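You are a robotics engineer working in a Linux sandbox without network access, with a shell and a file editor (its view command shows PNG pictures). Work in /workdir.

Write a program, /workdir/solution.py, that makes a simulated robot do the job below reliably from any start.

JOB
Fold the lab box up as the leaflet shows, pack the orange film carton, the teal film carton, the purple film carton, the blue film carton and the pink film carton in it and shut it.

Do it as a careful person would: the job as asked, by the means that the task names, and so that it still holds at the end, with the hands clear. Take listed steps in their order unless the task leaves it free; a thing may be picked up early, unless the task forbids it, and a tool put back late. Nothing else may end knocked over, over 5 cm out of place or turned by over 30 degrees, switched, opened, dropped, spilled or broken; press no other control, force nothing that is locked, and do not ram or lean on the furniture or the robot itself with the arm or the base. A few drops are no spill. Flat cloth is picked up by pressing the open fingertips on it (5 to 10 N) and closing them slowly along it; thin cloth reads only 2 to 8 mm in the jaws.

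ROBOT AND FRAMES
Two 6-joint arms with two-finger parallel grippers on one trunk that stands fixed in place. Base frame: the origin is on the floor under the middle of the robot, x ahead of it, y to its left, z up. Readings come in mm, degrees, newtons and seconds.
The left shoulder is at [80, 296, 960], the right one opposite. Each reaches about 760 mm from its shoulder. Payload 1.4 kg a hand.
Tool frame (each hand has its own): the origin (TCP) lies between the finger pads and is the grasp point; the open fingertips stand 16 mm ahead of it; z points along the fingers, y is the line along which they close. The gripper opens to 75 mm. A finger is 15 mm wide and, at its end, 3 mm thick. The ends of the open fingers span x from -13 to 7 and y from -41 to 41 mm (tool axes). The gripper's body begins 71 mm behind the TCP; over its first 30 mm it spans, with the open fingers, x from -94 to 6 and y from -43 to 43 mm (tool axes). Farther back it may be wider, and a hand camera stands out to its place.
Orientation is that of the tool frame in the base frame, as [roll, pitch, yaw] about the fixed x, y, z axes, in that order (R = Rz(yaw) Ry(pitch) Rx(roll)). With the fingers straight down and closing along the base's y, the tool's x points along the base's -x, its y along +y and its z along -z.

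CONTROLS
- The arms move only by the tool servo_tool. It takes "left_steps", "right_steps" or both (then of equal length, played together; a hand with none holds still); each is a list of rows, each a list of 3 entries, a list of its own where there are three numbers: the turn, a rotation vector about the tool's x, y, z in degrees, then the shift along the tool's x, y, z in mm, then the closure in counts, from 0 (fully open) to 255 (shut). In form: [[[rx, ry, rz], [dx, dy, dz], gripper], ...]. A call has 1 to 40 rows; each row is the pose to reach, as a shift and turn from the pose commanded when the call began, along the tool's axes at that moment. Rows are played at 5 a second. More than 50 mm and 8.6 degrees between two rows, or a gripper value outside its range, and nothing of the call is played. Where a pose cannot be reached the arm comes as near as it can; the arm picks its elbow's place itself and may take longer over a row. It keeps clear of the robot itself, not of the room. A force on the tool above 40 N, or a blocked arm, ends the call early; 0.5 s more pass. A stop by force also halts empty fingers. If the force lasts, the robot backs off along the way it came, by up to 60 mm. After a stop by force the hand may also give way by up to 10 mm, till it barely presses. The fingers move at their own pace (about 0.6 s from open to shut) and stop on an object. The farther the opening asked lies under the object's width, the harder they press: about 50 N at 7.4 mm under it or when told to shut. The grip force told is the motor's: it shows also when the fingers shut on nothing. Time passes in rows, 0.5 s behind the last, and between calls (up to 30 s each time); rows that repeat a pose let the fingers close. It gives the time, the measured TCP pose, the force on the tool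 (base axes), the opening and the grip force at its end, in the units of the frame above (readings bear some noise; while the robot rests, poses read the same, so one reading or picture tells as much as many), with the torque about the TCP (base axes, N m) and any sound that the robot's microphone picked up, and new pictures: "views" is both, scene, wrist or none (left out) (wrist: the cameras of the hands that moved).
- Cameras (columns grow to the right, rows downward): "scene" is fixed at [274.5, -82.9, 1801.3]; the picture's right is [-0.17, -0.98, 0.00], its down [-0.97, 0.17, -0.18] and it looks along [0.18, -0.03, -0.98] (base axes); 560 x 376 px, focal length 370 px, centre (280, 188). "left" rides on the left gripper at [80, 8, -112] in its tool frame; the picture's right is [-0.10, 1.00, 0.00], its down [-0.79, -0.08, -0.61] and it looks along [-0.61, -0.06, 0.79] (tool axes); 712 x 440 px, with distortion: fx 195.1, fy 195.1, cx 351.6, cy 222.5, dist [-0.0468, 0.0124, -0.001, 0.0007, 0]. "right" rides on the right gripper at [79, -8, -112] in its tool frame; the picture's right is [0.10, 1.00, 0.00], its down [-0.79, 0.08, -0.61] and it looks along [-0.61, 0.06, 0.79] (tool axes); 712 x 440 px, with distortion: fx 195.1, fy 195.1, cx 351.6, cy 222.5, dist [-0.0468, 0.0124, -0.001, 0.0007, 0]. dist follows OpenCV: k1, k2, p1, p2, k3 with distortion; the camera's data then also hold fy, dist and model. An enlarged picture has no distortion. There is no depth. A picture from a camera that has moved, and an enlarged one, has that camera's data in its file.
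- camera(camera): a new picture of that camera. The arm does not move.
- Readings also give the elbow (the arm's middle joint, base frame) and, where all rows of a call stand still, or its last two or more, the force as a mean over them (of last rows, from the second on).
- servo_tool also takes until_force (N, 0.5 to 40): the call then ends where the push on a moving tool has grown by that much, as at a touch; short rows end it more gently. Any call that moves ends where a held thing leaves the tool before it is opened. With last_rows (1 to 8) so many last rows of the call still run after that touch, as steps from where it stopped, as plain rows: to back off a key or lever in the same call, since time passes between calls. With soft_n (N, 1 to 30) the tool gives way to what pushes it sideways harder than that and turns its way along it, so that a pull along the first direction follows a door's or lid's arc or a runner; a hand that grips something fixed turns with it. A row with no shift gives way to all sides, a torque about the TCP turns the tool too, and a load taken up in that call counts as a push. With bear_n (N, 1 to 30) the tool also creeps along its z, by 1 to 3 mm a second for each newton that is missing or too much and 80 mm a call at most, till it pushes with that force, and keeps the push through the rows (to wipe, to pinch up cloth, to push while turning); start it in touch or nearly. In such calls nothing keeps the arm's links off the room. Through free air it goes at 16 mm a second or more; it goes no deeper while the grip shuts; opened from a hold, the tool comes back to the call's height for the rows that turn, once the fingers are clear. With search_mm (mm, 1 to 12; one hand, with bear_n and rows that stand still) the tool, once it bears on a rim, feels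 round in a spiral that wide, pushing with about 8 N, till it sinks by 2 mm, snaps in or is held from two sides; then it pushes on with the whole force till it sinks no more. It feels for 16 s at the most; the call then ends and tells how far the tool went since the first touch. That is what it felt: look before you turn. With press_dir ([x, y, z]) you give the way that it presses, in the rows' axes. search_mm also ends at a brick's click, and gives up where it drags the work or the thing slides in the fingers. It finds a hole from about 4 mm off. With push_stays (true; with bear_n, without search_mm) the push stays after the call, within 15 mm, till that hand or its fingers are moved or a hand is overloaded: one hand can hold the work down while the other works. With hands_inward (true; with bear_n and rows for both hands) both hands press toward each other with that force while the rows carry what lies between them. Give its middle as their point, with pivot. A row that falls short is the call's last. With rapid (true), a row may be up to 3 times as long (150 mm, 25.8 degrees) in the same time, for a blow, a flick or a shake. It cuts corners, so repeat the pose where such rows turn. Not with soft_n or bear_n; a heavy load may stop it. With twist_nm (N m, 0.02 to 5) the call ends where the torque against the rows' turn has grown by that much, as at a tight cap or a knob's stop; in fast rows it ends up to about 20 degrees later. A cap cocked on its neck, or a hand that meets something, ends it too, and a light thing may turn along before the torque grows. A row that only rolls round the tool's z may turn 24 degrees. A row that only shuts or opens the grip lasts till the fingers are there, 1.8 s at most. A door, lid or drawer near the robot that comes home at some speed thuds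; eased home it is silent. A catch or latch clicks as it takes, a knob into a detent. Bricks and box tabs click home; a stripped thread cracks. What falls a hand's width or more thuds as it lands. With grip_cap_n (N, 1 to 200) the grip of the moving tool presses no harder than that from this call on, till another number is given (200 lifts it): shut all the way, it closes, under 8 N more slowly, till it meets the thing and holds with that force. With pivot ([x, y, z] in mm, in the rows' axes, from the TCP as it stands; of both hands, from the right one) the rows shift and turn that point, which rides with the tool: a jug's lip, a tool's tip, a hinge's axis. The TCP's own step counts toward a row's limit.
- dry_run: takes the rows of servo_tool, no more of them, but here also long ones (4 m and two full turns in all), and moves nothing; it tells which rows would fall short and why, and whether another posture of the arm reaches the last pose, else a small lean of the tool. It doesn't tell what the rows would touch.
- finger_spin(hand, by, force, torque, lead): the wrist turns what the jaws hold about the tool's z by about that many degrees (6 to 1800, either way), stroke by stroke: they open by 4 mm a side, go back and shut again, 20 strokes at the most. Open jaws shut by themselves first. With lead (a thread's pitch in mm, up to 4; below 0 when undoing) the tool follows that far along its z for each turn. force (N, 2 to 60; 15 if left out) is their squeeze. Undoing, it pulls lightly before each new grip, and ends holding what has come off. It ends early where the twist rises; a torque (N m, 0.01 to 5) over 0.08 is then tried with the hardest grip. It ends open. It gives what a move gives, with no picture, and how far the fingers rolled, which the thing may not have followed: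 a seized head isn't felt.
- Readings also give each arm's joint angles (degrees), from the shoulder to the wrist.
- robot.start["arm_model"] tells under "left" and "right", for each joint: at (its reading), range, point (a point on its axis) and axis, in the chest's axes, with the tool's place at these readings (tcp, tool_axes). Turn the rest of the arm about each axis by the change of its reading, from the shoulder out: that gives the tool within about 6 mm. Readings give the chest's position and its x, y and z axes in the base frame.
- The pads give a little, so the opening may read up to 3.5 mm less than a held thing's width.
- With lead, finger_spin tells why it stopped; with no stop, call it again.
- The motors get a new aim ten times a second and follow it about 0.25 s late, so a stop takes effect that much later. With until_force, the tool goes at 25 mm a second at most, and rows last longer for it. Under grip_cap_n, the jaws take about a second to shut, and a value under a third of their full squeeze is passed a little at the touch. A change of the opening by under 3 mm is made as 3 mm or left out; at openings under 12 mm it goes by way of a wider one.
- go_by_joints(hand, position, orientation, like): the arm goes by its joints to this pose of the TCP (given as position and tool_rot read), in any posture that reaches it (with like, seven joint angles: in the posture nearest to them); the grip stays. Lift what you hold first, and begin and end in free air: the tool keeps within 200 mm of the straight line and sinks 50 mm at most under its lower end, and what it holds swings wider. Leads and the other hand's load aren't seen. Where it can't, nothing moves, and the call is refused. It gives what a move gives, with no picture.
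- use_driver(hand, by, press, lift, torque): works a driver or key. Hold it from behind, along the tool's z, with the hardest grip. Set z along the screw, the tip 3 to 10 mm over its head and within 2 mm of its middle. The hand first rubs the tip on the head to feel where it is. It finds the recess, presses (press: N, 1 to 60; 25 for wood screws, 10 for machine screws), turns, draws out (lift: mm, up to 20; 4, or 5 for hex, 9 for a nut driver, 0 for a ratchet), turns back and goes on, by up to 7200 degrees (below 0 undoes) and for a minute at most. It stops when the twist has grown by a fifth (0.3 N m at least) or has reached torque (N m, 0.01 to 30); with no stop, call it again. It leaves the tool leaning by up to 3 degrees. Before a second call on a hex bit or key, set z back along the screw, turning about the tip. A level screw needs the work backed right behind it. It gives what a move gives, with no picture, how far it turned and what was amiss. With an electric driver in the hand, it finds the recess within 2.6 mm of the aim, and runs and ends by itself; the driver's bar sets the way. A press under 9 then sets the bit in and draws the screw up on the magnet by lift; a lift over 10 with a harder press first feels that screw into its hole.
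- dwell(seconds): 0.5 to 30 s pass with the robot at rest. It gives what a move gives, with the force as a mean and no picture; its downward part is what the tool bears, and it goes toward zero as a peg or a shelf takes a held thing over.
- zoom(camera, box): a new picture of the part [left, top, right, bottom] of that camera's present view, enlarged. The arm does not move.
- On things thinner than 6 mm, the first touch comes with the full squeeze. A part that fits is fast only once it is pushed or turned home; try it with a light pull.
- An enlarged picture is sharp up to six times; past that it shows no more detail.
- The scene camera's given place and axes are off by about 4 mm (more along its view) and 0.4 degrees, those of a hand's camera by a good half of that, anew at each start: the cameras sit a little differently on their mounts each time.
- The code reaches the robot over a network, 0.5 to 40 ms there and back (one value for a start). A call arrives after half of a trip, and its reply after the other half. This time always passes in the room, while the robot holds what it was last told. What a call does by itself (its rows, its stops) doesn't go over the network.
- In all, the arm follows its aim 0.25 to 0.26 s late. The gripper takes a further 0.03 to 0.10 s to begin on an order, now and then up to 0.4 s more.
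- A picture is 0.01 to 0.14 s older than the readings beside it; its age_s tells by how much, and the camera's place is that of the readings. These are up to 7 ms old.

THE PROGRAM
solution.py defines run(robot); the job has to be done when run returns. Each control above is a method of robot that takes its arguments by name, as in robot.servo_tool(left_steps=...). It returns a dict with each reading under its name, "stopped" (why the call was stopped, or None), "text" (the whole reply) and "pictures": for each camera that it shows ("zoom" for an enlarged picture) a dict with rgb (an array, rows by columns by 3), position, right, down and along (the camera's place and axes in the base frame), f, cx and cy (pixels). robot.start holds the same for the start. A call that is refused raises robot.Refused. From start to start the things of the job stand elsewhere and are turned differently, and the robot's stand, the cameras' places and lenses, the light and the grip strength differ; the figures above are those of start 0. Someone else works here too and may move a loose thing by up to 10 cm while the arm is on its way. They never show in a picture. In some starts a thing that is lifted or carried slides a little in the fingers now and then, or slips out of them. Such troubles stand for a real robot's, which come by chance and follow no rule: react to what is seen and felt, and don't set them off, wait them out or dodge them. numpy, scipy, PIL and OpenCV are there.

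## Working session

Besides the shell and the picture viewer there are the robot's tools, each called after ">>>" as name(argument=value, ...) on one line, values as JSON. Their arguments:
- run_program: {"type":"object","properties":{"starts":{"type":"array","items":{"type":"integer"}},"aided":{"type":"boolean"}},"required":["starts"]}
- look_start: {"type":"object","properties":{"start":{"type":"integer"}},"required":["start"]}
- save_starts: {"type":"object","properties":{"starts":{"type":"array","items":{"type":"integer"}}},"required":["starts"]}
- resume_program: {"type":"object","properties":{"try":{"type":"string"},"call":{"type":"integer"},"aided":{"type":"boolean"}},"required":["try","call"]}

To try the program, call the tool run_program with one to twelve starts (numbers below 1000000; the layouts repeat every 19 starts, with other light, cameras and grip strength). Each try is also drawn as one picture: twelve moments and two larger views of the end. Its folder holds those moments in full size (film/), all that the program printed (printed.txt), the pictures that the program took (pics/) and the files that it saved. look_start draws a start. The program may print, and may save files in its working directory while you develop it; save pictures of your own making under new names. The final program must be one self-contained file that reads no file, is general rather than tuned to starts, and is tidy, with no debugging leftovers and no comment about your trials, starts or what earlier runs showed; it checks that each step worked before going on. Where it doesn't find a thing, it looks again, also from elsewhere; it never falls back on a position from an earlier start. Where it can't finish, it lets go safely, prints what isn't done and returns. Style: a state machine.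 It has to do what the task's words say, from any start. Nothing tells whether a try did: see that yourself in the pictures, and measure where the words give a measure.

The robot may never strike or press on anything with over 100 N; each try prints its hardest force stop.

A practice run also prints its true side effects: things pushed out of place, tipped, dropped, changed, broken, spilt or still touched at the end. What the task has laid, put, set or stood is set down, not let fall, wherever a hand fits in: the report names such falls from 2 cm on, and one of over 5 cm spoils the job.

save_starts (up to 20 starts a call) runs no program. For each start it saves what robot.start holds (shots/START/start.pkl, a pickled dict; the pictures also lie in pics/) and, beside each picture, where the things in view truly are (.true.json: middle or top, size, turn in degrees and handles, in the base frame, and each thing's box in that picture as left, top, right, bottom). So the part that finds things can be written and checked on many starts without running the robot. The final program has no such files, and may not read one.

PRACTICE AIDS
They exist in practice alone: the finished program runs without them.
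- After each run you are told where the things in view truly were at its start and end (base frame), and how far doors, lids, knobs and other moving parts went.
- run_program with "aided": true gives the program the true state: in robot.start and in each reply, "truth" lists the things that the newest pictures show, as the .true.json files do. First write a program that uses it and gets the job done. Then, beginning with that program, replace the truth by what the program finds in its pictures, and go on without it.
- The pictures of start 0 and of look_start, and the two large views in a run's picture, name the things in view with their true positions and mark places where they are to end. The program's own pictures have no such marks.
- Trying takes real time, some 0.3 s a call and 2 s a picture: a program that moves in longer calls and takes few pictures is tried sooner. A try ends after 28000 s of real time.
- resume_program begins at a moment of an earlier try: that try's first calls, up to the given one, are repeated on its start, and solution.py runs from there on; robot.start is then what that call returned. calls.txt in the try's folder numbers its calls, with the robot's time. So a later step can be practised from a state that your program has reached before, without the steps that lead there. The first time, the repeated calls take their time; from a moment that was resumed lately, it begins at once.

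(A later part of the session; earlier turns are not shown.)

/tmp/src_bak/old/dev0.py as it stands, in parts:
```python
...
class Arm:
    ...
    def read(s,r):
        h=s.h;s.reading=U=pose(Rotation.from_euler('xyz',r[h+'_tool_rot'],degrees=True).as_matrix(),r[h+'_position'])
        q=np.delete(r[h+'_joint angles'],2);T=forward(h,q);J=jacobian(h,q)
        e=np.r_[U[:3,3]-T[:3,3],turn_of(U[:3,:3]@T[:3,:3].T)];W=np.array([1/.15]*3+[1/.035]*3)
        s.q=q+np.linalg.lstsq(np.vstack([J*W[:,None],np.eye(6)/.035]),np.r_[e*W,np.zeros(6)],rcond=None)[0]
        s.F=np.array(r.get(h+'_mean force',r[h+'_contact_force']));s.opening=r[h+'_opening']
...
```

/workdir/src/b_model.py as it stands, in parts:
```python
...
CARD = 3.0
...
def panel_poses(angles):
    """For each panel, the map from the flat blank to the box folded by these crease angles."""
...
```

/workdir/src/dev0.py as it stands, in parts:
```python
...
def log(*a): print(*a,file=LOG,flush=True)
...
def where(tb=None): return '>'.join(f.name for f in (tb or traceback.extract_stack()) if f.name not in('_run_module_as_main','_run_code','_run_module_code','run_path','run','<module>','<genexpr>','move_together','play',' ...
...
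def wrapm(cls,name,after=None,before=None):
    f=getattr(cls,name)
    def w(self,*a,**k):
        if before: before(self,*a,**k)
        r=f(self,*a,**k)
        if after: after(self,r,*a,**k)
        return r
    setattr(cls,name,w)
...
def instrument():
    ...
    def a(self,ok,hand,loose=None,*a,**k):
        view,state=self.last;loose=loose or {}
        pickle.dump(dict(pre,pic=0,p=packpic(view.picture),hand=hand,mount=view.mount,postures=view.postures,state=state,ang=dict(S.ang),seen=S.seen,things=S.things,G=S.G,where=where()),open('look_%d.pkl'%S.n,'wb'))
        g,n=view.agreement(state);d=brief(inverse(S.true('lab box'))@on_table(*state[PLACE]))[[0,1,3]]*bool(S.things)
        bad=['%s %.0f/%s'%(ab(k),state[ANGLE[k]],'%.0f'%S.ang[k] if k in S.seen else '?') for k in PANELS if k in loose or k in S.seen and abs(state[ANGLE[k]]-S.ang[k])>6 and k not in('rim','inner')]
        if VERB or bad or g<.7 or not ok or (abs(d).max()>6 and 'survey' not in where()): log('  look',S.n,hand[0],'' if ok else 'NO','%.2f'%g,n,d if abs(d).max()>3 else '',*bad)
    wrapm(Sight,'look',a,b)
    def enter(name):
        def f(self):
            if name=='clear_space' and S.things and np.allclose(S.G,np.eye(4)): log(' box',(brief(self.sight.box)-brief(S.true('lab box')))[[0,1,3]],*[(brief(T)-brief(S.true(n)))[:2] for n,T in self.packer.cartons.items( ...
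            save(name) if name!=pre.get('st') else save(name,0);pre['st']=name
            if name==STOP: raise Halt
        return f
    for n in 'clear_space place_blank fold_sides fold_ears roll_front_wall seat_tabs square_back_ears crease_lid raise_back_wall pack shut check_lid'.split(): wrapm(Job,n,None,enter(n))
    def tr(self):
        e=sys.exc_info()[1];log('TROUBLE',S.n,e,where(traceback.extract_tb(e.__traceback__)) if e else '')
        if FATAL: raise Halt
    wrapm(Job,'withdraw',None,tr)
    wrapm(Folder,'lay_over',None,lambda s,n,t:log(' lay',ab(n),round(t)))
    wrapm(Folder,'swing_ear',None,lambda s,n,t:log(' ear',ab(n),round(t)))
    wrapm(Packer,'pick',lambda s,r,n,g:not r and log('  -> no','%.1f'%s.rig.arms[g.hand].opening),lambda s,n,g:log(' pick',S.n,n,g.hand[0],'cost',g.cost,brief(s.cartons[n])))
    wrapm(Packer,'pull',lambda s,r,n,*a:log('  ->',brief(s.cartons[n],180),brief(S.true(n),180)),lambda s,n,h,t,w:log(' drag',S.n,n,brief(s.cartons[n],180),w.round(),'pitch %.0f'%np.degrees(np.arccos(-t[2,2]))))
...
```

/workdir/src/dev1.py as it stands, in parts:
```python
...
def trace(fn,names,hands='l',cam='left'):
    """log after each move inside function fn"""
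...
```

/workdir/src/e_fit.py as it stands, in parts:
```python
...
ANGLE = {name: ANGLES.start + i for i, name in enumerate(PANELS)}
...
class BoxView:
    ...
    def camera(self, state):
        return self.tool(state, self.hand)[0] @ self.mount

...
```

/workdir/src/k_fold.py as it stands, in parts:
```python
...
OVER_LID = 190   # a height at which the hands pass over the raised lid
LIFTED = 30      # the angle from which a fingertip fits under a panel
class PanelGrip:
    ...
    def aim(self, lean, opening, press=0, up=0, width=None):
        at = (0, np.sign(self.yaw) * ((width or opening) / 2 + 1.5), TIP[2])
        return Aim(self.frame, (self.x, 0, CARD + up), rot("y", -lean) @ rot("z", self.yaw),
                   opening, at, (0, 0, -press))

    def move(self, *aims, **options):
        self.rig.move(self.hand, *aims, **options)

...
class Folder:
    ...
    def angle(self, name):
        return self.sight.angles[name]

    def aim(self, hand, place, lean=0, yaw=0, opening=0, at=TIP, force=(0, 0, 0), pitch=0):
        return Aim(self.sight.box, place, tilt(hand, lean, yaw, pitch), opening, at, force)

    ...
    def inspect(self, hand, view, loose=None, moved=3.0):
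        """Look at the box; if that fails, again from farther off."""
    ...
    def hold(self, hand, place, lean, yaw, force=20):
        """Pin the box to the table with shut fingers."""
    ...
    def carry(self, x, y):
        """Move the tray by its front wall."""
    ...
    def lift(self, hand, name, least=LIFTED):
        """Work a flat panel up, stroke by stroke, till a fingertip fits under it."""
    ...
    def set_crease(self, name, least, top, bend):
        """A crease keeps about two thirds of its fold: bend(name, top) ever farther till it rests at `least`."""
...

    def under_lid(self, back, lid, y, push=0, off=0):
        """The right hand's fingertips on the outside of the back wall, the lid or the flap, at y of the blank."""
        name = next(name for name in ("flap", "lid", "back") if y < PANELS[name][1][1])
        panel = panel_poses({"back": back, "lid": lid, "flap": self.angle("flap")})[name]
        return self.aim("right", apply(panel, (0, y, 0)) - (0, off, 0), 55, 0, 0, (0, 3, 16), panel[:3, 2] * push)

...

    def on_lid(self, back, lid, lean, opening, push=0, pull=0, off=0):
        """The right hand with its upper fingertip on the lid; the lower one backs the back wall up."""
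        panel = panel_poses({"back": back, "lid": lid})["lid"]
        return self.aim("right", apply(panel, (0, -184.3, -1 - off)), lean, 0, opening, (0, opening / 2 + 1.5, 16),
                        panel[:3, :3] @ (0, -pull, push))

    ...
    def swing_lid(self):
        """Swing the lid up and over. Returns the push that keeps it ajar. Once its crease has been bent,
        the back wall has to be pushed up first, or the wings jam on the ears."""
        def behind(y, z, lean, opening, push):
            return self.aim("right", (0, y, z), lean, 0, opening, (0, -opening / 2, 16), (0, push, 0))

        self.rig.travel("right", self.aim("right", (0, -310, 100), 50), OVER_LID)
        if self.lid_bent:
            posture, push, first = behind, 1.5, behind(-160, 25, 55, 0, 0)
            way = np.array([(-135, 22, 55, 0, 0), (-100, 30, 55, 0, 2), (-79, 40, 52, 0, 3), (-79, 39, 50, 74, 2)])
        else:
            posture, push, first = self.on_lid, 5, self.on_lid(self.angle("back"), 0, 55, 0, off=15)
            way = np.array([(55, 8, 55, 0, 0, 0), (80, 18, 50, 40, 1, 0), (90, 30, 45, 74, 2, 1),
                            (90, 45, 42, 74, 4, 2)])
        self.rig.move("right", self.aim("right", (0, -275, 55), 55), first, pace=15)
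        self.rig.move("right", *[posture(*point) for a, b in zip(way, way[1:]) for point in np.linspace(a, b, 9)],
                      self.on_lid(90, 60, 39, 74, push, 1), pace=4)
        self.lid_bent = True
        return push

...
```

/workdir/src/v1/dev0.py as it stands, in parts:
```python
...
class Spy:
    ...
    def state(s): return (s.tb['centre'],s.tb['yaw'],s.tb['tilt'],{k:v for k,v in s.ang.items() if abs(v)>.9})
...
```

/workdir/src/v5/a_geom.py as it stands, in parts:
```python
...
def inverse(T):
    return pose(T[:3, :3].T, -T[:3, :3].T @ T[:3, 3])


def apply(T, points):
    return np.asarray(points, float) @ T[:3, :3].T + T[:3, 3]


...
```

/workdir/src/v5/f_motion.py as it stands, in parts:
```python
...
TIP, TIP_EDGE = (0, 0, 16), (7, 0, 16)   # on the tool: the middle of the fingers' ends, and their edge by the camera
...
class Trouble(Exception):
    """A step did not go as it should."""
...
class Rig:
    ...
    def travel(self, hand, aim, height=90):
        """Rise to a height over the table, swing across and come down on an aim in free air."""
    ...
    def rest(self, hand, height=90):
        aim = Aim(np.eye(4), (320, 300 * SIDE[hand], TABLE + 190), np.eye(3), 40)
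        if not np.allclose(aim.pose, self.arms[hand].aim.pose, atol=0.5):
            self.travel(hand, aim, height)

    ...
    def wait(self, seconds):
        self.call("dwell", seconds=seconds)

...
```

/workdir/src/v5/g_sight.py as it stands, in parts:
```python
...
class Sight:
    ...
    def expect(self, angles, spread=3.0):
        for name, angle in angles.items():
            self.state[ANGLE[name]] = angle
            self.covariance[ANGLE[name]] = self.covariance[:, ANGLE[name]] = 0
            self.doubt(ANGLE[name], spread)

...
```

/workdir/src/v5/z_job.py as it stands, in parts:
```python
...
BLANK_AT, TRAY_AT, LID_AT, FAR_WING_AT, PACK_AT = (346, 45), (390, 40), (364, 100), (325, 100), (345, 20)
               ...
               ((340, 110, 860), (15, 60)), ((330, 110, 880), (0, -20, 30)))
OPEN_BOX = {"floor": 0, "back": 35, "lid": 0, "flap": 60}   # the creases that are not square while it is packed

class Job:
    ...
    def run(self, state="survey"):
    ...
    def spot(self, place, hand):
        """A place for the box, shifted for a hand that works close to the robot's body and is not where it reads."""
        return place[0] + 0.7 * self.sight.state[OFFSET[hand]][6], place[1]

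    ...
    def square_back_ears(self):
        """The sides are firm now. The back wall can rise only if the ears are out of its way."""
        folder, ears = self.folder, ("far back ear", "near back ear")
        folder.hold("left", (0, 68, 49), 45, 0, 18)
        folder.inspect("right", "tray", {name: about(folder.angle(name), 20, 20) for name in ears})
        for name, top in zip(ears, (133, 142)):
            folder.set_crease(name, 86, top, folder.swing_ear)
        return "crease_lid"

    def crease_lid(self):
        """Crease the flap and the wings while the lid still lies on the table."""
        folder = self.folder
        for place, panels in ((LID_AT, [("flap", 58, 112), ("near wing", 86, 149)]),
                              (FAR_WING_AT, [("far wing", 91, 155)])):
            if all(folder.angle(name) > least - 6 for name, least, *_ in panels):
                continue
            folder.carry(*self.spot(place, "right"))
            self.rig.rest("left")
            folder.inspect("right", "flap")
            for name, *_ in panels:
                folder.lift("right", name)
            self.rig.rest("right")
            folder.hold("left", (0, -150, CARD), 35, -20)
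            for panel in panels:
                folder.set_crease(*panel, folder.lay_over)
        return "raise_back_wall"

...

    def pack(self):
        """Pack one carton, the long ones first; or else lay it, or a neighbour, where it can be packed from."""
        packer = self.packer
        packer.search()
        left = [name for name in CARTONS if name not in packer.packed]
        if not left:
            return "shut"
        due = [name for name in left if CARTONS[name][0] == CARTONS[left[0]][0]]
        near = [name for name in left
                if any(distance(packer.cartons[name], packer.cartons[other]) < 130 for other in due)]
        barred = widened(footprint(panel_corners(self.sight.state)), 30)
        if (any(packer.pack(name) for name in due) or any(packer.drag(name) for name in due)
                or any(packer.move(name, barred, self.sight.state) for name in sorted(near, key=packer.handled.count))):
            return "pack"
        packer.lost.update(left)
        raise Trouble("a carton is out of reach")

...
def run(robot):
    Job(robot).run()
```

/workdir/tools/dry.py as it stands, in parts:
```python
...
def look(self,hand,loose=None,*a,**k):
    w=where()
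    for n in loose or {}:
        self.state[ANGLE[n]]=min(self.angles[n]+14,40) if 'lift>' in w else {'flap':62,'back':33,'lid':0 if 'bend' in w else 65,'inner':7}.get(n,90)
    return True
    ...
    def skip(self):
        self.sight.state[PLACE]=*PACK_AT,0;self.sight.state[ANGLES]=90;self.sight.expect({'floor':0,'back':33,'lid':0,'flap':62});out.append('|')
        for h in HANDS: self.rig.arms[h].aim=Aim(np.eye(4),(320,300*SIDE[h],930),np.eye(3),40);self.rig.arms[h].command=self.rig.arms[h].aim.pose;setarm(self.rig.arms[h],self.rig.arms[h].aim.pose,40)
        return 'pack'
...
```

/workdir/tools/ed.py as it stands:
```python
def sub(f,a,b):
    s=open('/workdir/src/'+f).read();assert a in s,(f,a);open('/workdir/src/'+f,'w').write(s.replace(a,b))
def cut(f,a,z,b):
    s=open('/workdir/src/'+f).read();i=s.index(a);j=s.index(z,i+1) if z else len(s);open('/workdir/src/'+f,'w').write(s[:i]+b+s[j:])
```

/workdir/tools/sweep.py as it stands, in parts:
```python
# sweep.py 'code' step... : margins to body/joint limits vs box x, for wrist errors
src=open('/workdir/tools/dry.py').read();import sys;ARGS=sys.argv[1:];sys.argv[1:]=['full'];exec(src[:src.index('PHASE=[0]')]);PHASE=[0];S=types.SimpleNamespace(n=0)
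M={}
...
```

>>> resume_program(try="142_start250", call=470, aided=true)

```text
start 250: the program ran to its end; ended at 1656 s after 276 calls; force stops 0; side effects: none; picture: runs/144_start250/film.png
truly, at the start (base frame, mm): lab box middle [376.0, -61.0, 741.0], turned 152.0 degrees; orange film carton middle [604.0, 83.0, 754.0], turned 18.0 degrees; lab box inside top [376.0, -63.0, 743.0], turned 152.0 degrees; teal film carton middle [483.0, 250.0, 754.0], turned 126.0 degrees; purple film carton middle [548.0, -154.0, 754.0], turned 103.0 degrees; blue film carton middle [506.0, -279.0, 758.0], turned -110.0 degrees; pink film carton middle [624.0, -52.0, 758.0], turned 89.0 degrees; lab box back wall middle [329.0, -150.0, 741.0], turned to -0.0 degrees (shut 90.0, open 0.0); lab box lid middle [285.0, -235.0, 741.0], turned to 0.0 degrees (shut 90.0, open 0.0); lab box left back ear middle [423.0, -199.0, 741.0], turned to 0.0 degrees (shut 90.0, open 0.0); lab box left lid wing middle [368.0, -282.0, 741.0], turned to 0.0 degrees (shut 90.0, open 0.0); lab box right back ear middle [236.0, -101.0, 741.0], turned to 0.0 degrees (shut 90.0, open 0.0); lab box right front ear middle [331.0, 79.0, 741.0], turned to -0.0 degrees (shut 90.0, open 0.0); lab box left side middle [470.0, -110.0, 741.0], turned to -0.0 degrees (shut 90.0, open 0.0); lab box right lid wing middle [199.0, -193.0, 741.0], turned to 0.0 degrees (shut 90.0, open 0.0); lab box right side middle [283.0, -12.0, 741.0], turned to 0.0 degrees (shut 90.0, open 0.0)
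truly, at the end (base frame, mm): lab box middle [379.0, 99.0, 741.0], turned 179.0 degrees; orange film carton middle [544.0, 177.0, 754.0], turned -90.0 degrees; lab box inside top [379.0, 97.0, 743.0], turned 179.0 degrees; teal film carton middle [449.0, 283.0, 754.0], turned -90.0 degrees; purple film carton middle [548.0, -154.0, 754.0], turned 102.0 degrees; blue film carton middle [441.0, -281.0, 758.0], turned -135.0 degrees; pink film carton middle [545.0, -243.0, 758.0], turned 91.0 degrees; lab box back wall middle [378.0, 2.0, 755.0], turned to 32.7 degrees (shut 90.0, open 0.0); lab box lid middle [377.0, -73.0, 814.0], turned to 7.6 degrees (shut 90.0, open 0.0); lab box right back ear middle [323.0, 26.0, 766.0], turned to 89.7 degrees (shut 90.0, open 0.0); lab box left back ear middle [433.0, 25.0, 766.0], turned to 91.1 degrees (shut 90.0, open 0.0); lab box right lid wing middle [300.0, -62.0, 830.0], turned to 91.3 degrees (shut 90.0, open 0.0); lab box left lid wing middle [452.0, -64.0, 830.0], turned to 95.2 degrees (shut 90.0, open 0.0); lab box lid flap middle [376.0, -122.0, 879.0], turned to 65.2 degrees (shut 90.0, open 0.0); lab box right side middle [297.0, 100.0, 766.0], turned to 89.4 degrees (shut 90.0, open 0.0); lab box left side middle [460.0, 98.0, 766.0], turned to 89.4 degrees (shut 90.0, open 0.0)
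truly, parts that move: lab box back wall turns from 90 (shut) to 0 (open) degrees: -0 at the start, -0.1 to 90.5 on the way, 32.7 at the end; lab box lid turns from 90 (shut) to 0 (open) degrees: 0 at the start, 0 to 63.7 on the way, 7.6 at the end; lab box left back ear turns from 90 (shut) to 0 (open) degrees: 0 at the start, -33.5 to 154.5 on the way, 91.1 at the end; lab box left lid wing turns from 90 (shut) to 0 (open) degrees: 0 at the start, 0 to 159 on the way, 95.2 at the end; lab box right back ear turns from 90 (shut) to 0 (open) degrees: 0 at the start, -23 to 151.4 on the way, 89.7 at the end; lab box right front ear turns from 90 (shut) to 0 (open) degrees: -0 at the start, -23 to 148.1 on the way, 89.6 at the end; lab box left side turns from 90 (shut) to 0 (open) degrees: -0 at the start, -0 to 148.2 on the way, 89.4 at the end; lab box right lid wing turns from 90 (shut) to 0 (open) degrees: 0 at the start, 0 to 152.8 on the way, 91.3 at the end
```

```bash
cd /workdir && cut -c1-190 runs/144*/log.txt | tail -60
```

```text
  look 477 l  1.00 219 
  look 485 l  1.00 217 
  look 490 r  1.00 194 
  look 503 r  1.00 163  FW 9/13
  TEXT 511 stopped in row 4 (right hand): the held thing left the tool; CPM go>lift>stroke
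  look 515 r  1.00 157  FW 17/19
  look 529 r  1.00 146  FW 31/32
  look 534 l  1.00 214 
  look 542 l  1.00 216 
  look 547 r  1.00 197 
  look 561 r  0.97 241  NW 4/6
  look 575 r  0.96 241  NW 9/12
  look 589 r  0.96 232  NW 27/26
  look 603 r  0.96 230  NW 39/38
  look 616 r  0.99 200  flap 13/13
  look 630 r  0.99 196  flap 26/27
  look 644 r  0.99 194  flap 38/38
# x 646 t=1447
  look 649 l  1.00 146 
   651 [None, None, None] r [ -53 -400  190] [ -52 -401  191] o40 [4 0 2] [373 100   0]
   653 [0, None, None] r [ -53 -400  190] [ -52 -401  191] o40 [3 0 2] [373 100   0]
  TIGHT 656 {'low': -3} go>stand_back_wall
   657 [None, 1, 41] r [   0 -285   12] [   7 -288   23] o0 [ 2 -5  5] [373 100   0]
   659 [None, 8, 42] r [   0 -269   71] [   0 -269   70] o0 [ 4 -3 -3] [373 101   0]
   661 [None, 14, 42] r [   0 -233  122] [   0 -236  119] o0 [ 4 -3 -2] [373 101   0]
   663 [None, 46, 39] r [   0 -181  139] [  -1 -183  145] o0 [ 3 -3  1] [373 101   0]
   665 [None, 56, 39] r [   0 -138  103] [  -2 -140  102] o0 [ 0 -2  1] [373 101   0]
   667 [32, 64, None] r [   0 -107   59] [   0 -114   56] o0 [-2 -6  2] [373 101   0]
   669 [67, 36, None] r [  0 -93  39] [  1 -94  45] o0 [-5 -6  4] [373 101   0]
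   671 [90, 36, None] r [  0 -81  41] [  2 -75  50] o0 [-3 -5  3] [373 101   0]
   674 [48, 33, None] r [   0 -163   25] [   2 -163   25] o0 [ 2  1 -1] [373 101   0]
   676 [48, None, None] r [  -1 -328  100] [   1 -328   99] o0 [ 0  1 -2] [373 101   0]
  look 682 l  0.65 151  back 35/? lid 0/33
stood 685 [48.0, 32.7, 38.6, 37.8, 31.5] [378 100 740  -1] 0
# y 685 t=1508
pinned 692 [30.7, 0.0, 38.4, 37.8, 31.5] [378  87 740  -1] 31
  look 695 r  0.99 111 [ 0 11  0] floor 25/? back 0/31
seen 698 [30.6, 0.0, 38.4, 37.8, 31.5] [378  87 740  -1] 31
# z 698 t=1522
 lay flap 112
  look 706 r  0.98 108 [ 2 10  0] back -0/30 flap 55/57
 lay flap 121
  look 714 r  0.98 110 [2 9 0] back -0/30 flap 65/65
flap 717 [30.1, 0.1, 65.2, 37.8, 31.4] [378  88 740  -1] 30
 lay NW 149
  look 725 r  1.00 111 [2 8 0] back -0/30 NW 91/91
near wing 728 [29.9, 0.0, 65.2, 91.3, 31.4] [378  88 740  -1] 30
 lay FW 155
  look 736 r  1.00 142 [ 0 10  0] back -0/30 FW 91/95
far wing 739 [29.8, 0.0, 65.2, 91.3, 95.2] [378  88 740  -1] 30
let go 745 [32.7, 7.6, 65.2, 91.3, 95.2] [379  99 740  -1] 0
# w 745 t=1655
END 746 t=1655 back 33 lid 8 FBE 91 FW 95 NBE 90 NFE 90 FS 89 NW 91 NS 89 flap 65 rim 90 front 89 inner 88 FFE 90
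```

```bash
cd /workdir && ls runs/144_start250/film runs/144_start250/pics | tr '\n' ' ' | sed 's/[0-9]*_[a-z]*.json //g' | cut -c1-1500; python3 - <<'EOF'
import glob,cv2,numpy as np
fs=sorted(glob.glob('/workdir/runs/144_start250/film/*.png'))[-6:]
ims=[cv2.resize(cv2.imread(f),(560,390)) for f in fs]
cv2.imwrite('/workdir/view/m.png',np.vstack([np.hstack(ims[:3]),np.hstack(ims[3:])]))
EOF
```

```text
runs/144_start250/film: 00_0s.png 01_51s.png 02_111s.png 03_204s.png 04_336s.png 05_527s.png 06_772s.png 07_975s.png 08_1206s.png 09_1509s.png 10_1611s.png 11_1656s.png  runs/144_start250/pics: 525_right.png 532_left.png 540_left.png 545_right.png 559_right.png 571_right.png 586_right.png 591_left.png 599_left.png 604_right.png 619_right.png 634_right.png 648_right.png 663_right.png 676_right.png 691_right.png 705_right.png 710_left.png 712_right.png 714_right.png 718_right.png 720_right.png 722_right.png 724_right.png 726_right.png 728_right.png 730_right.png 732_right.png 736_right.png 738_right.png 744_left.png 745_scene.png 746_left.png 747_right.png 752_scene.png 753_left.png 754_right.png 757_right.png 758_scene.png 759_left.png 760_right.png 768_right.png 776_right.png 777_scene.png 778_left.png 779_right.png 787_right.png 788_scene.png 789_left.png 790_right.png 798_right.png 799_scene.png 800_left.png 801_right.png 805_scene.png 806_left.png 807_right.png 808_scene.png 
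```

View /workdir/view/m.png

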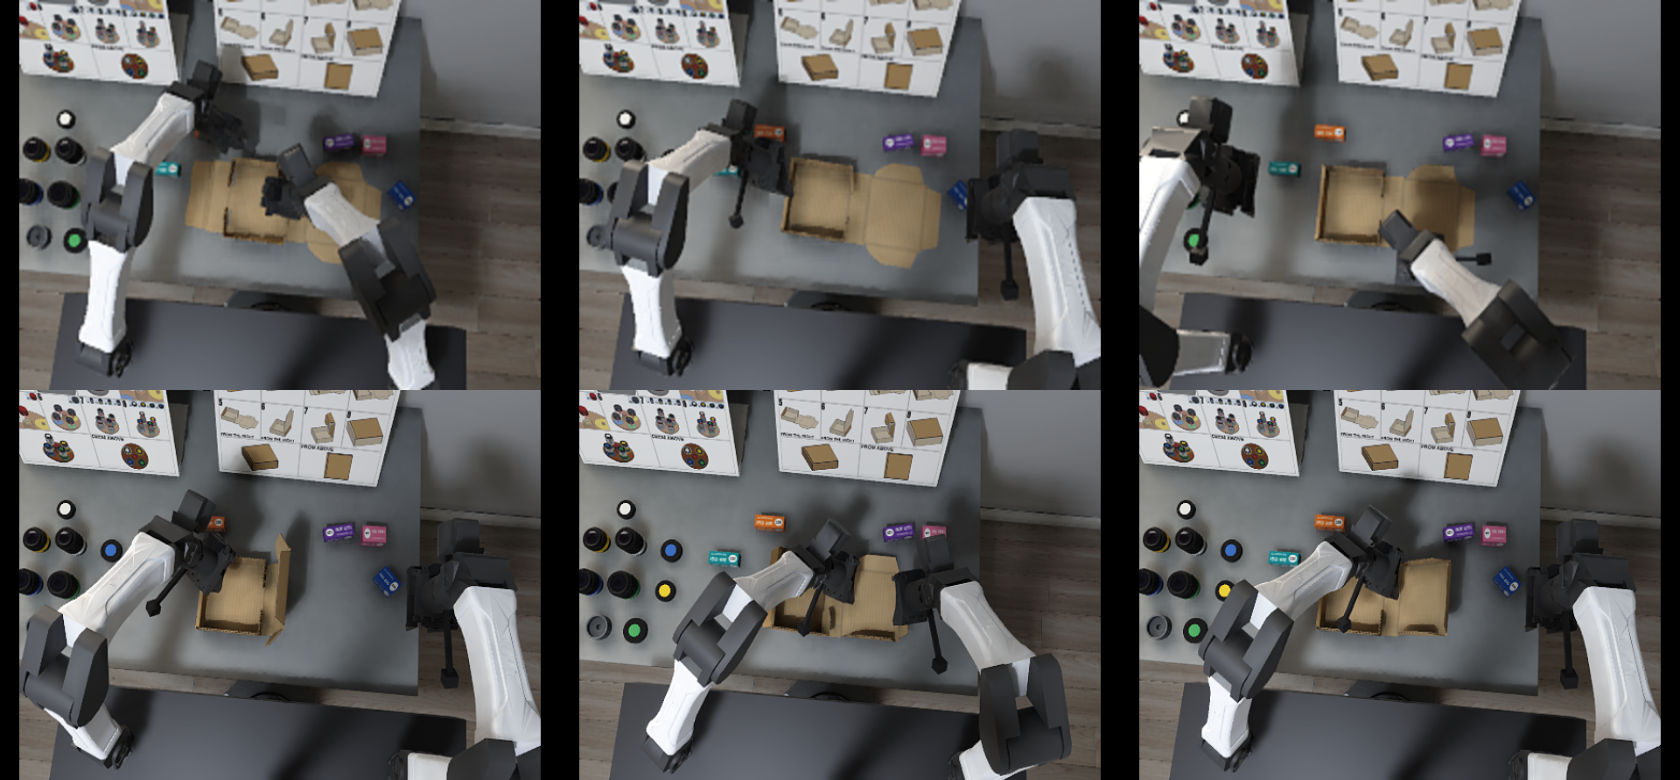

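```bash
cd /workdir && python3 - <<'EOF'
exec(open('/workdir/tools/ed.py').read())
cut('k_fold.py','    def under_lid(self','    def on_lid(self','''    def behind(self, y, z, lean, opening=0, push=0):
        """The right hand behind the box, with its lower fingertip at y and z."""
        return self.aim("right", (0, y, z), lean, 0, opening, (0, -opening / 2, 16), (0, push, 0))

    def see_open_lid(self):
        self.rig.rest("right", OVER_LID)
        self.sight.expect({"floor": 0}, 0.05)
        self.inspect("left", "lid", {"back": (0, 60), "lid": (0, 48)}, moved=6)

    def stand_back_wall(self):
        """Lift the lid by its flap, run the fingertips down its outside and hold the back wall upright for a while."""
        way = [(-312, 9, 42), (-283, 9, 42), (-266, 68, 50), (-232, 118, 55), (-182, 136, 55), (-140, 100, 55),
               (-110, 52, 55), (-96, 28, 55, 0, 2), (-82, 30, 55, 0, 4)]
        self.hold("left", (35, 15, CARD), 38, -45, 28)
        self.rig.travel("right", self.behind(-320, 60, 42), OVER_LID)
        self.rig.move("right", *[self.behind(*point) for point in way], pace=6)
        self.rig.wait(10)
        self.rig.move("right", self.behind(-100, 28, 55), self.behind(-160, 25, 55), pace=6)
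        self.rig.move("right", self.behind(-275, 45, 55), self.behind(-325, 100, 55), pace=12)

    def rock(self, first, last, press=0):
        """The left hand's aims on the lid's inside while back wall and lid go from one pair of angles to another."""
        places = [apply(panel_poses({"back": back, "lid": lid})["lid"], (0, -150, CARD))
                  for back, lid in np.linspace(first, last, 8)]
        return [self.aim("left", place, 35, -20, force=(0, 0, -press)) for place in places]

    def rock_back(self):
        """Pin the lid to the table. The back wall stays folded, so the tray rises."""
        way = self.rock((self.angle("back") + 20, self.angle("lid")), (0, 0))
        self.rig.travel("left", way[0])
        self.rig.move("left", *way, *self.rock((0, 0), (0, 0), 20), pace=5)
        self.sight.expect({"back": 0, "lid": 0}, 0.5)
        self.inspect("right", "flap", {"floor": (10, 45)}, moved=8)

    def rock_forward(self):
        self.rig.rest("right")
        self.rig.move("left", *self.rock((0, 0), (65, 10)), pace=5)

''')
sub('k_fold.py','''        def behind(y, z, lean, opening, push):
            return self.aim("right", (0, y, z), lean, 0, opening, (0, -opening / 2, 16), (0, push, 0))

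''','')
sub('k_fold.py','behind, 1.5, behind(-160, 25, 55, 0, 0)','self.behind, 1.5, self.behind(-160, 25, 55)')
sub('z_job.py','''        return "crease_lid"
''','''        return "lift_edges"
''')
cut('z_job.py','    def crease_lid(self','    def pack(self','''    def lift_edges(self):
        """While the lid still lies flat, work the edges of its wings and flap off the table."""
        folder = self.folder
        for place, names in ((FAR_WING_AT, ["far wing"]), (LID_AT, ["near wing", "flap"])):
            if any(folder.angle(name) <= LIFTED for name in names):
                folder.carry(*self.spot(place, "right"))
                self.rig.rest("left")
                folder.inspect("right", "flap")
                for name in names:
                    folder.lift("right", name)
        return "raise_back_wall"

    def raise_back_wall(self):
        folder = self.folder
        folder.stand_back_wall()
        folder.see_open_lid()
        if folder.angle("back") < 25:
            raise Trouble("the back wall does not stay up")
        return "fold_wings_and_flap"

    def fold_wings_and_flap(self):
        folder = self.folder
        folder.see_open_lid()
        folder.rock_back()
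        for name, least, top in (("near wing", 86, 149), ("far wing", 91, 155), ("flap", 58, 114)):
            folder.set_crease(name, least, top, folder.lay_over)
        folder.rock_forward()
        return "place_box"

    def place_box(self):
        self.folder.see_open_lid()
        self.folder.carry(*PACK_AT)
        return "pack"

''')
sub('dev0.py','crease_lid raise_back_wall','lift_edges raise_back_wall fold_wings_and_flap place_box')
EOF
cat > src/x2.py <<'EOF'
def go(tag):
    trace('swing_lid',('back','lid','flap'),'r','right')
    wrapm(Rig,'wait',lambda *a:(S.camera(camera='scene'),S.camera(camera='right'),log('  waited',[S.ang[n] for n in('back','lid','flap')],S.things['lab box']['tilt'],apply(inverse(JOB.sight.box)@JOB.rig.arms['right'].pose,TIP))))
    JOB.run('raise_back_wall')
EOF
./mk 'FROM="144_start250@646";VERB=1' x2
```

```text
(no output)
```

>>> resume_program(try="144_start250", call=646, aided=true)

```text
start 250: the program ran to its end; ended at 1507 s after 22 calls; force stops 0; side effects: none; picture: runs/145_start250/film.png
truly, at the start (base frame, mm): lab box middle [376.0, -61.0, 741.0], turned 152.0 degrees; orange film carton middle [604.0, 83.0, 754.0], turned 18.0 degrees; lab box inside top [376.0, -63.0, 743.0], turned 152.0 degrees; teal film carton middle [483.0, 250.0, 754.0], turned 126.0 degrees; purple film carton middle [548.0, -154.0, 754.0], turned 103.0 degrees; blue film carton middle [506.0, -279.0, 758.0], turned -110.0 degrees; pink film carton middle [624.0, -52.0, 758.0], turned 89.0 degrees; lab box back wall middle [329.0, -150.0, 741.0], turned to -0.0 degrees (shut 90.0, open 0.0); lab box lid middle [285.0, -235.0, 741.0], turned to 0.0 degrees (shut 90.0, open 0.0); lab box left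 back ear middle [423.0, -199.0, 741.0], turned to 0.0 degrees (shut 90.0, open 0.0); lab box left lid wing middle [368.0, -282.0, 741.0], turned to 0.0 degrees (shut 90.0, open 0.0); lab box right back ear middle [236.0, -101.0, 741.0], turned to 0.0 degrees (shut 90.0, open 0.0); lab box right front ear middle [331.0, 79.0, 741.0], turned to -0.0 degrees (shut 90.0, open 0.0); lab box left side middle [470.0, -110.0, 741.0], turned to -0.0 degrees (shut 90.0, open 0.0); lab box right lid wing middle [199.0, -193.0, 741.0], turned to 0.0 degrees (shut 90.0, open 0.0); lab box right side middle [283.0, -12.0, 741.0], turned to 0.0 degrees (shut 90.0, open 0.0)
truly, at the end (base frame, mm): lab box middle [386.0, 107.0, 742.0], turned -177.0 degrees; orange film carton middle [544.0, 177.0, 754.0], turned -90.0 degrees; lab box inside top [386.0, 106.0, 743.0], turned -177.0 degrees; teal film carton middle [449.0, 283.0, 754.0], turned -90.0 degrees; purple film carton middle [548.0, -154.0, 754.0], turned 102.0 degrees; blue film carton middle [435.0, -318.0, 758.0], turned -135.0 degrees; pink film carton middle [545.0, -243.0, 758.0], turned 91.0 degrees; lab box wall top middle [382.0, 181.0, 790.0], turned to 86.3 degrees (shut 90.0, open 0.0); lab box inner wall middle [382.0, 177.0, 766.0], turned to 92.8 degrees (shut 90.0, open 0.0); lab box front wall middle [382.0, 184.0, 766.0], turned to 89.4 degrees (shut 90.0, open 0.0); lab box right front ear middle [329.0, 178.0, 766.0], turned to 89.6 degrees (shut 90.0, open 0.0); lab box right side middle [304.0, 103.0, 766.0], turned to 89.3 degrees (shut 90.0, open 0.0); lab box left side middle [468.0, 112.0, 766.0], turned to 89.3 degrees (shut 90.0, open 0.0); lab box right back ear middle [336.0, 31.0, 766.0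], turned to 90.0 degrees (shut 90.0, open 0.0); lab box left back ear middle [445.0, 38.0, 766.0], turned to 91.4 degrees (shut 90.0, open 0.0); lab box back wall middle [392.0, 7.0, 742.0], turned to -0.0 degrees (shut 90.0, open 0.0)
truly, parts that move: lab box back wall turns from 90 (shut) to 0 (open) degrees: -0 at the start, -0.1 to -0 on the way, -0 at the end; lab box lid turns from 90 (shut) to 0 (open) degrees: 0 at the start, 0 to 0.1 on the way, -0 at the end; lab box left back ear turns from 90 (shut) to 0 (open) degrees: 0 at the start, 0 to 91.8 on the way, 91.4 at the end; lab box left lid wing turns from 90 (shut) to 0 (open) degrees: 0 at the start, 0 to 57.2 on the way, 31.5 at the end; lab box right back ear turns from 90 (shut) to 0 (open) degrees: 0 at the start, 0 to 90.4 on the way, 90 at the end; lab box right front ear turns from 90 (shut) to 0 (open) degrees: -0 at the start, -0 to 89.6 on the way, 89.6 at the end; lab box left side turns from 90 (shut) to 0 (open) degrees: -0 at the start, -0 to 89.4 on the way, 89.3 at the end; lab box right lid wing turns from 90 (shut) to 0 (open) degrees: 0 at the start, 0 to 38.5 on the way, 15.5 at the end
```

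```bash
cd /workdir && cut -c1-150 runs/145*/log.txt | tail -70
```

```text
# raise_back_wall 647 t=1449
  look 650 l  0.79 140 [-4 -4  0]
  waited [0.0, 0.0, 0.0] 0 [ -0.3 -70.4  39.6]
  look 667 l  0.71 147  back -0/-0 lid 7/?
TROUBLE 667 the back wall does not stay up raise_back_wall
END 668 t=1503 FBE 91 FW 32 NBE 90 NFE 90 FS 89 NW 16 NS 89 rim 86 front 89 inner 93 FFE 90
```

```bash
cd /workdir && sed -n '468,473p;644,648p' runs/144_start250/calls.txt; sed -n '644,648p' runs/145_start250/calls.txt; sed -i "s/JOB.run('raise_back_wall')/JOB.run('lift_edges')/" src/x2.py; ./mk 'FROM="142_start250@470";VERB=1' x2
```

```text
468 1044.9 s servo_tool
469 1045.6 s go_by_joints
470 1045.6 s camera
471 1046.6 s dwell
472 1050.2 s servo_tool
473 1050.9 s go_by_joints
644 1443.7 s camera
645 1446.8 s servo_tool
646 1447.6 s go_by_joints
647 1450.7 s servo_tool
648 1451.4 s go_by_joints
644 1444.3 s camera
645 1447.5 s servo_tool
646 1448.2 s go_by_joints
647 1449.2 s dwell
648 1452.3 s servo_tool
```

>>> resume_program(try="142_start250", call=470, aided=true)

```text
start 250: the program ran to its end; ended at 1951 s after 456 calls; force stops 0; side effects: none; picture: runs/146_start250/film.png
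truly, at the start (base frame, mm): lab box middle [376.0, -61.0, 741.0], turned 152.0 degrees; orange film carton middle [604.0, 83.0, 754.0], turned 18.0 degrees; lab box inside top [376.0, -63.0, 743.0], turned 152.0 degrees; teal film carton middle [483.0, 250.0, 754.0], turned 126.0 degrees; purple film carton middle [548.0, -154.0, 754.0], turned 103.0 degrees; blue film carton middle [506.0, -279.0, 758.0], turned -110.0 degrees; pink film carton middle [624.0, -52.0, 758.0], turned 89.0 degrees; lab box back wall middle [329.0, -150.0, 741.0], turned to -0.0 degrees (shut 90.0, open 0.0); lab box lid middle [285.0, -235.0, 741.0], turned to 0.0 degrees (shut 90.0, open 0.0); lab box left back ear middle [423.0, -199.0, 741.0], turned to 0.0 degrees (shut 90.0, open 0.0); lab box left lid wing middle [368.0, -282.0, 741.0], turned to 0.0 degrees (shut 90.0, open 0.0); lab box right back ear middle [236.0, -101.0, 741.0], turned to 0.0 degrees (shut 90.0, open 0.0); lab box right front ear middle [331.0, 79.0, 741.0], turned to -0.0 degrees (shut 90.0, open 0.0); lab box left side middle [470.0, -110.0, 741.0], turned to -0.0 degrees (shut 90.0, open 0.0); lab box right lid wing middle [199.0, -193.0, 741.0], turned to 0.0 degrees (shut 90.0, open 0.0); lab box right side middle [283.0, -12.0, 741.0], turned to 0.0 degrees (shut 90.0, open 0.0)
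truly, at the end (base frame, mm): lab box middle [339.0, 21.0, 741.0], turned -178.0 degrees; lab box inside top [339.0, 19.0, 743.0], turned -178.0 degrees; yellow-dotted cap middle [365.0, 425.0, 746.0], turned 90.0 degrees; lab box wall top middle [337.0, 94.0, 790.0], turned to 88.4 degrees (shut 90.0, open 0.0); lab box front wall middle [337.0, 97.0, 766.0], turned to 89.4 degrees (shut 90.0, open 0.0); blue-dotted cap middle [460.0, 425.0, 746.0], turned 90.0 degrees; green-dotted cap middle [270.0, 485.0, 746.0], turned 90.0 degrees; green-taped lens middle [365.0, 515.0, 773.0], turned -105.0 degrees; lab box inner wall middle [337.0, 90.0, 766.0], turned to 90.7 degrees (shut 90.0, open 0.0); lab box right front ear middle [285.0, 93.0, 766.0], turned to 89.6 degrees (shut 90.0, open 0.0); lab box back wall middle [341.0, -57.0, 766.0], turned to 87.5 degrees (shut 90.0, open 0.0); white-taped lens middle [465.0, 515.0, 776.0], turned -95.0 degrees; lab box lid middle [339.0, 14.0, 787.0], turned to 94.1 degrees (shut 90.0, open 0.0); lab box right side middle [257.0, 18.0, 766.0], turned to 89.6 degrees (shut 90.0, open 0.0); lab box right lid wing middle [262.0, 14.0, 769.0], turned to 88.5 degrees (shut 90.0, open 0.0); lab box left side middle [421.0, 23.0, 766.0], turned to 89.6 degrees (shut 90.0, open 0.0)
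truly, parts that move: lab box back wall turns from 90 (shut) to 0 (open) degrees: -0 at the start, -0.1 to 90.5 on the way, 87.5 at the end; lab box lid turns from 90 (shut) to 0 (open) degrees: 0 at the start, 0 to 94.1 on the way, 94.1 at the end; lab box left back ear turns from 90 (shut) to 0 (open) degrees: 0 at the start, 0 to 91.8 on the way, 89.3 at the end; lab box left lid wing turns from 90 (shut) to 0 (open) degrees: 0 at the start, 0 to 156.6 on the way, 92.2 at the end; lab box right back ear turns from 90 (shut) to 0 (open) degrees: 0 at the start, 0 to 91.6 on the way, 90 at the end; lab box right front ear turns from 90 (shut) to 0 (open) degrees: -0 at the start, -0 to 89.9 on the way, 89.6 at the end; lab box left side turns from 90 (shut) to 0 (open) degrees: -0 at the start, -0 to 89.6 on the way, 89.6 at the end; lab box right lid wing turns from 90 (shut) to 0 (open) degrees: 0 at the start, 0 to 153.7 on the way, 88.5 at the end
The box is folded, packed and shut.
```

```bash
cd /workdir && cut -c1-150 runs/146*/log.txt | tail -80
```

```text
  look 567 r  1.00 196 
  waited [-0.0, 0.0, 0.2] 0 [ -94.8 -215.5    5.3]
  waited [-0.0, 0.0, 0.2] 0 [ -92.3 -215.6    8.2]
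  look 584 r  0.96 238  NW 11/12
  waited [-0.0, 0.0, 0.2] 0 [ -92.9 -215.6    7. ]
  waited [-0.0, 0.0, 0.2] 0 [ -88.6 -215.8    9.4]
  look 602 r  0.96 232  NW 27/26
  waited [-0.0, 0.0, 0.2] 0 [ -91.6 -217.9    6.6]
  waited [-0.0, 0.0, 0.2] 0 [ -87.4 -218.4    8.2]
  look 620 r  0.96 234  NW 37/36
  waited [-0.0, -0.0, 20.4] 0 [ -13.7 -283.     4.2]
  waited [-0.0, -0.0, 30.2] 0 [ -13.4 -280.4    7.5]
  look 637 r  0.99 200  flap 13/13
  waited [-0.0, -0.0, 38.1] 0 [ -12.7 -282.1    6.3]
  waited [-0.0, -0.0, 51.2] 0 [ -12.1 -278.6    9.4]
  look 655 r  0.99 194  flap 26/27
  waited [-0.0, -0.0, 54.9] 0 [ -13.4 -280.7    5.6]
  waited [-0.0, -0.0, 68.5] 0 [ -12.5 -276.8    8.3]
  look 673 r  0.99 193  flap 35/36
# raise_back_wall 673 t=1427
  look 676 l  1.00 147 
  waited [90.5, 32.5, 38.8] 0 [  1.5 -73.6  46.7]
  look 693 l  0.99 155  back 50/? lid 32/32
# fold_wings_and_flap 693 t=1481
  look 696 l  0.99 155  back 50/? lid 33/32
  look 702 r  0.99 111 [ 1 12 -1] floor 31/? back 0/32
 lay NW 149
  waited [31.7, 0.1, 38.6] 32 [ -57.2 -213.3   15.9]
  look 712 r  1.00 122 [ 2 11 -1] back 0/32 NW 92/92
 lay FW 155
  waited [31.7, 0.1, 38.6] 32 [  54.9 -214.5    8.6]
  look 722 r  1.00 139 [ 2 12  0] back 0/32 FW 92/94
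 lay flap 114
  waited [31.8, 0.3, 98.9] 32 [ -12.1 -265.    25.3]
  look 732 r  1.00 123 [ 2 12  0] back -0/32 flap 56/58
 lay flap 122
  waited [31.8, 0.3, 110.8] 32 [  -9.8 -257.5   27.3]
  look 742 r  0.99 128 [ 3 11  0] back -0/32 flap 66/65
# place_box 745 t=1638
  look 748 l  0.98 136  back 22/33 lid 24/?
  look 751 l  0.99 231 
  look 759 l  1.00 235 
# pack 759 t=1665
 pick 759 orange l cost 0 [544 176 740 -90]
 -> z4,1
  look 773 l  0.99 98 
  look 782 l  0.99 92  NBE 91/84
 pick 782 teal l cost 0 [448 284 740 -90]
 -> z6,-2
  look 796 l  0.99 93  NBE 90/84
  look 805 l  0.98 107  NBE 90/84
 pick 805 purple r cost 0 [ 549 -157  740  -77]
 -> z3,-1
  look 821 r  0.85 117  NBE 92/84
  held 822 [7.3 0.  0. ] [0. 0. 0.] [-6  1  1 -1] 1
  look 832 r  1.00 133  NBE 92/84
 pick 832 blue r cost 0 [ 436 -316  740   45]
 -> z17,-3
  look 846 r  0.74 124  NBE 92/84
  look 857 r  0.92 85  NBE 92/84
 pick 857 pink r cost 0 [ 544 -244  740  -90]
 -> z16,-6
  look 869 r  1.00 135 [4 0 0] NBE 92/84
  look 880 r  0.99 173  NBE 92/84
# shut 880 t=1846
  look 885 l  0.78 219  NBE 92/84
   891 [33, 10, 65] r [   1 -178   46] [  -4 -178   44] o0 [ 2 -2 -2] [338  21   2]
   894 [90, 59, 65] r [  3 -27  81] [  3 -21  82] o74 [-4 -2  3] [338  21   2]
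  look 898 l  0.97 157  lid 63/60 flap 69/65
  look 900 l  0.96 146  lid 66/64 flap 69/65
  look 902 l  0.97 154  lid 64/62 flap 71/65
  look 906 l  0.89 80  lid 68/83 flap 100/107
  look 908 l  0.89 82  lid 86/85 flap 110/107
  look 910 l  1.00 109  lid 86/88 flap 73/90
  look 912 l  1.00 116  lid 86/88 flap 76/90
  waited [89.2, 93.5, 86.5] 0 [ -3.7 -59.1  29.4]
# check_lid 917 t=1934
  look 922 l  1.00 123  back 85/88 lid 97/94
  look 923 l  1.00 123  lid 95/94 flap 69/?
END 926 t=1951 back 88 lid 94 FBE 89 FW 92 NBE 90 NFE 90 FS 90 NW 88 NS 90 flap 86 rim 88 front 89 inner 91 FFE 90
```

```bash
cd /workdir && python3 - <<'EOF'
exec(open('/workdir/tools/ed.py').read())
sub('k_fold.py','def see_open_lid(self):','def see_open_lid(self, most=48):')
sub('k_fold.py','{"back": (0, 60), "lid": (0, 48)}','{"back": (0, 60), "lid": (0, most)}')
sub('k_fold.py','''            posture, push, first = self.on_lid, 5, self.on_lid(self.angle("back"), 0, 55, 0, off=15)
''','''            posture, push, first = self.on_lid, 5, self.on_lid(self.angle("back"), self.angle("lid"), 55, 0, off=15)
''')
sub('z_job.py','''        self.folder.see_open_lid()
        self.folder.carry''','''        self.folder.see_open_lid(most=15)
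        self.folder.carry''')
sub('z_job.py','("flap", 58, 114)','("flap", 58, 119)')
sub('z_job.py','"back": 35, "lid": 0, "flap": 60','"back": 33, "lid": 9, "flap": 62')
s=open('tools/dry.py').read()
s=s.replace("{'flap':62,'back':33,'lid':0 if 'bend' in w else 65,'inner':7}","{'floor':31,'flap':62,'back':33,'lid':9 if 'see_open' in w else 65,'inner':7}").replace("'back':33,'lid':0,","'back':33,'lid':9,")
open('tools/dry.py','w').write(s)
EOF
timeout 500 python3 tools/dry.py full 3 2>&1 | cut -c1-700
```

```text
3 te:l0 bl:r0 or:l28 DRAG pi[  -2. -100.] or:l0 te:l0 pu:r0 bl:r0 pi:r42 pi:r0 TROUBLE the flap does not go in 9s
     fold_ears>hold>travel>_play {'BOX': 1}
     square_back_ears>hold>travel>_play {'BOX': 1}
     lift_edges>carry>inspect>travel>_play {'BOX': 1}
     raise_back_wall>see_open_lid>inspect>travel>_play {'BOX': 1}
[(-320, 352, 460), (-280, 352, 460), (-240, 233, 510), (-200, 246, 525), (-160, 230, 541), (-120, 217, 528), (-80, 219, 492), (-40, 321, 540), (0, 232, 538), (40, 232, 535), (80, 321, 521), (120, 315, 446), (160, 318, 431), (200, 318, 431), (240, 314, 441), (280, 321, 429), (320, 319, 429), (360, 319, 428)] -313.8378647990313 352.2081528017131
```

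```bash
cd /workdir && python3 - <<'EOF'
exec(open('/workdir/tools/ed.py').read())
cut('z_job.py','    def fold_wings_and_flap(self','    def pack(self','''    def fold_on_lid(self, *panels):
        """With the box rocked onto its lid, fold panels: name, least angle at rest and first angle to bend to."""
        self.folder.rock_back()
        for panel in panels:
            self.folder.set_crease(*panel, self.folder.lay_over)
        self.folder.rock_forward()

    def fold_flap_and_near_wing(self):
        self.folder.see_open_lid()
        self.fold_on_lid(("flap", 58, 119), ("near wing", 86, 149))
        return "fold_far_wing"

    def fold_far_wing(self):
        self.folder.see_open_lid(most=15)
        self.folder.carry(*self.spot(FAR_WING_AT, "right"))
        self.fold_on_lid(("far wing", 91, 155))
        return "place_box"

    def place_box(self):
        self.folder.see_open_lid(most=15)
        self.folder.carry(*PACK_AT)
        return "pack"

''')
sub('z_job.py','return "fold_wings_and_flap"','return "fold_flap_and_near_wing"')
sub('dev0.py','fold_wings_and_flap','fold_flap_and_near_wing fold_far_wing')
sub('dev0.py',"abs(state[ANGLE[k]]-S.ang[k])>6","abs(state[ANGLE[k]]+(k=='back')*state[ANGLE['floor']]-S.ang[k])>6")
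sub('dev0.py',"(abs(d).max()>6 and 'survey' not in where())","(abs(d).max()>6+9*(state[ANGLE['floor']]>5) and 'survey' not in where())")
EOF
timeout 500 python3 tools/dry.py full 3 2>&1 | cut -c1-700; ./mk 'FATAL=False;PICKS=40'
```

```text
3 te:l0 bl:r0 or:l28 DRAG pi[  -2. -100.] or:l0 te:l0 pu:r0 bl:r0 pi:r42 pi:r0 TROUBLE the flap does not go in 10s
     fold_ears>hold>travel>_play {'BOX': 1}
     square_back_ears>hold>travel>_play {'BOX': 1}
     lift_edges>carry>inspect>travel>_play {'BOX': 1}
     raise_back_wall>see_open_lid>inspect>travel>_play {'BOX': 1}
[(-320, 352, 460), (-280, 352, 460), (-240, 233, 471), (-200, 246, 486), (-160, 230, 502), (-120, 217, 489), (-80, 219, 492), (-40, 312, 540), (0, 232, 538), (40, 232, 535), (80, 321, 521), (120, 315, 446), (160, 318, 431), (200, 318, 431), (240, 314, 441), (280, 321, 429), (320, 319, 429), (360, 319, 428)] -313.8378647990313 352.2081528017131
```

```bash
cd /workdir && python3 - <<'EOF'
exec(open('/workdir/tools/ed.py').read())
sub('k_fold.py','[(-312, 9, 42), (-283, 9, 42),','[(-312, 10, 39), (-282, 10, 39),')
sub('k_fold.py','self.behind(-320, 60, 42)','self.behind(-320, 60, 39)')
EOF
./mk 'FATAL=False;PICKS=40'
```

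```text
(no output)
```

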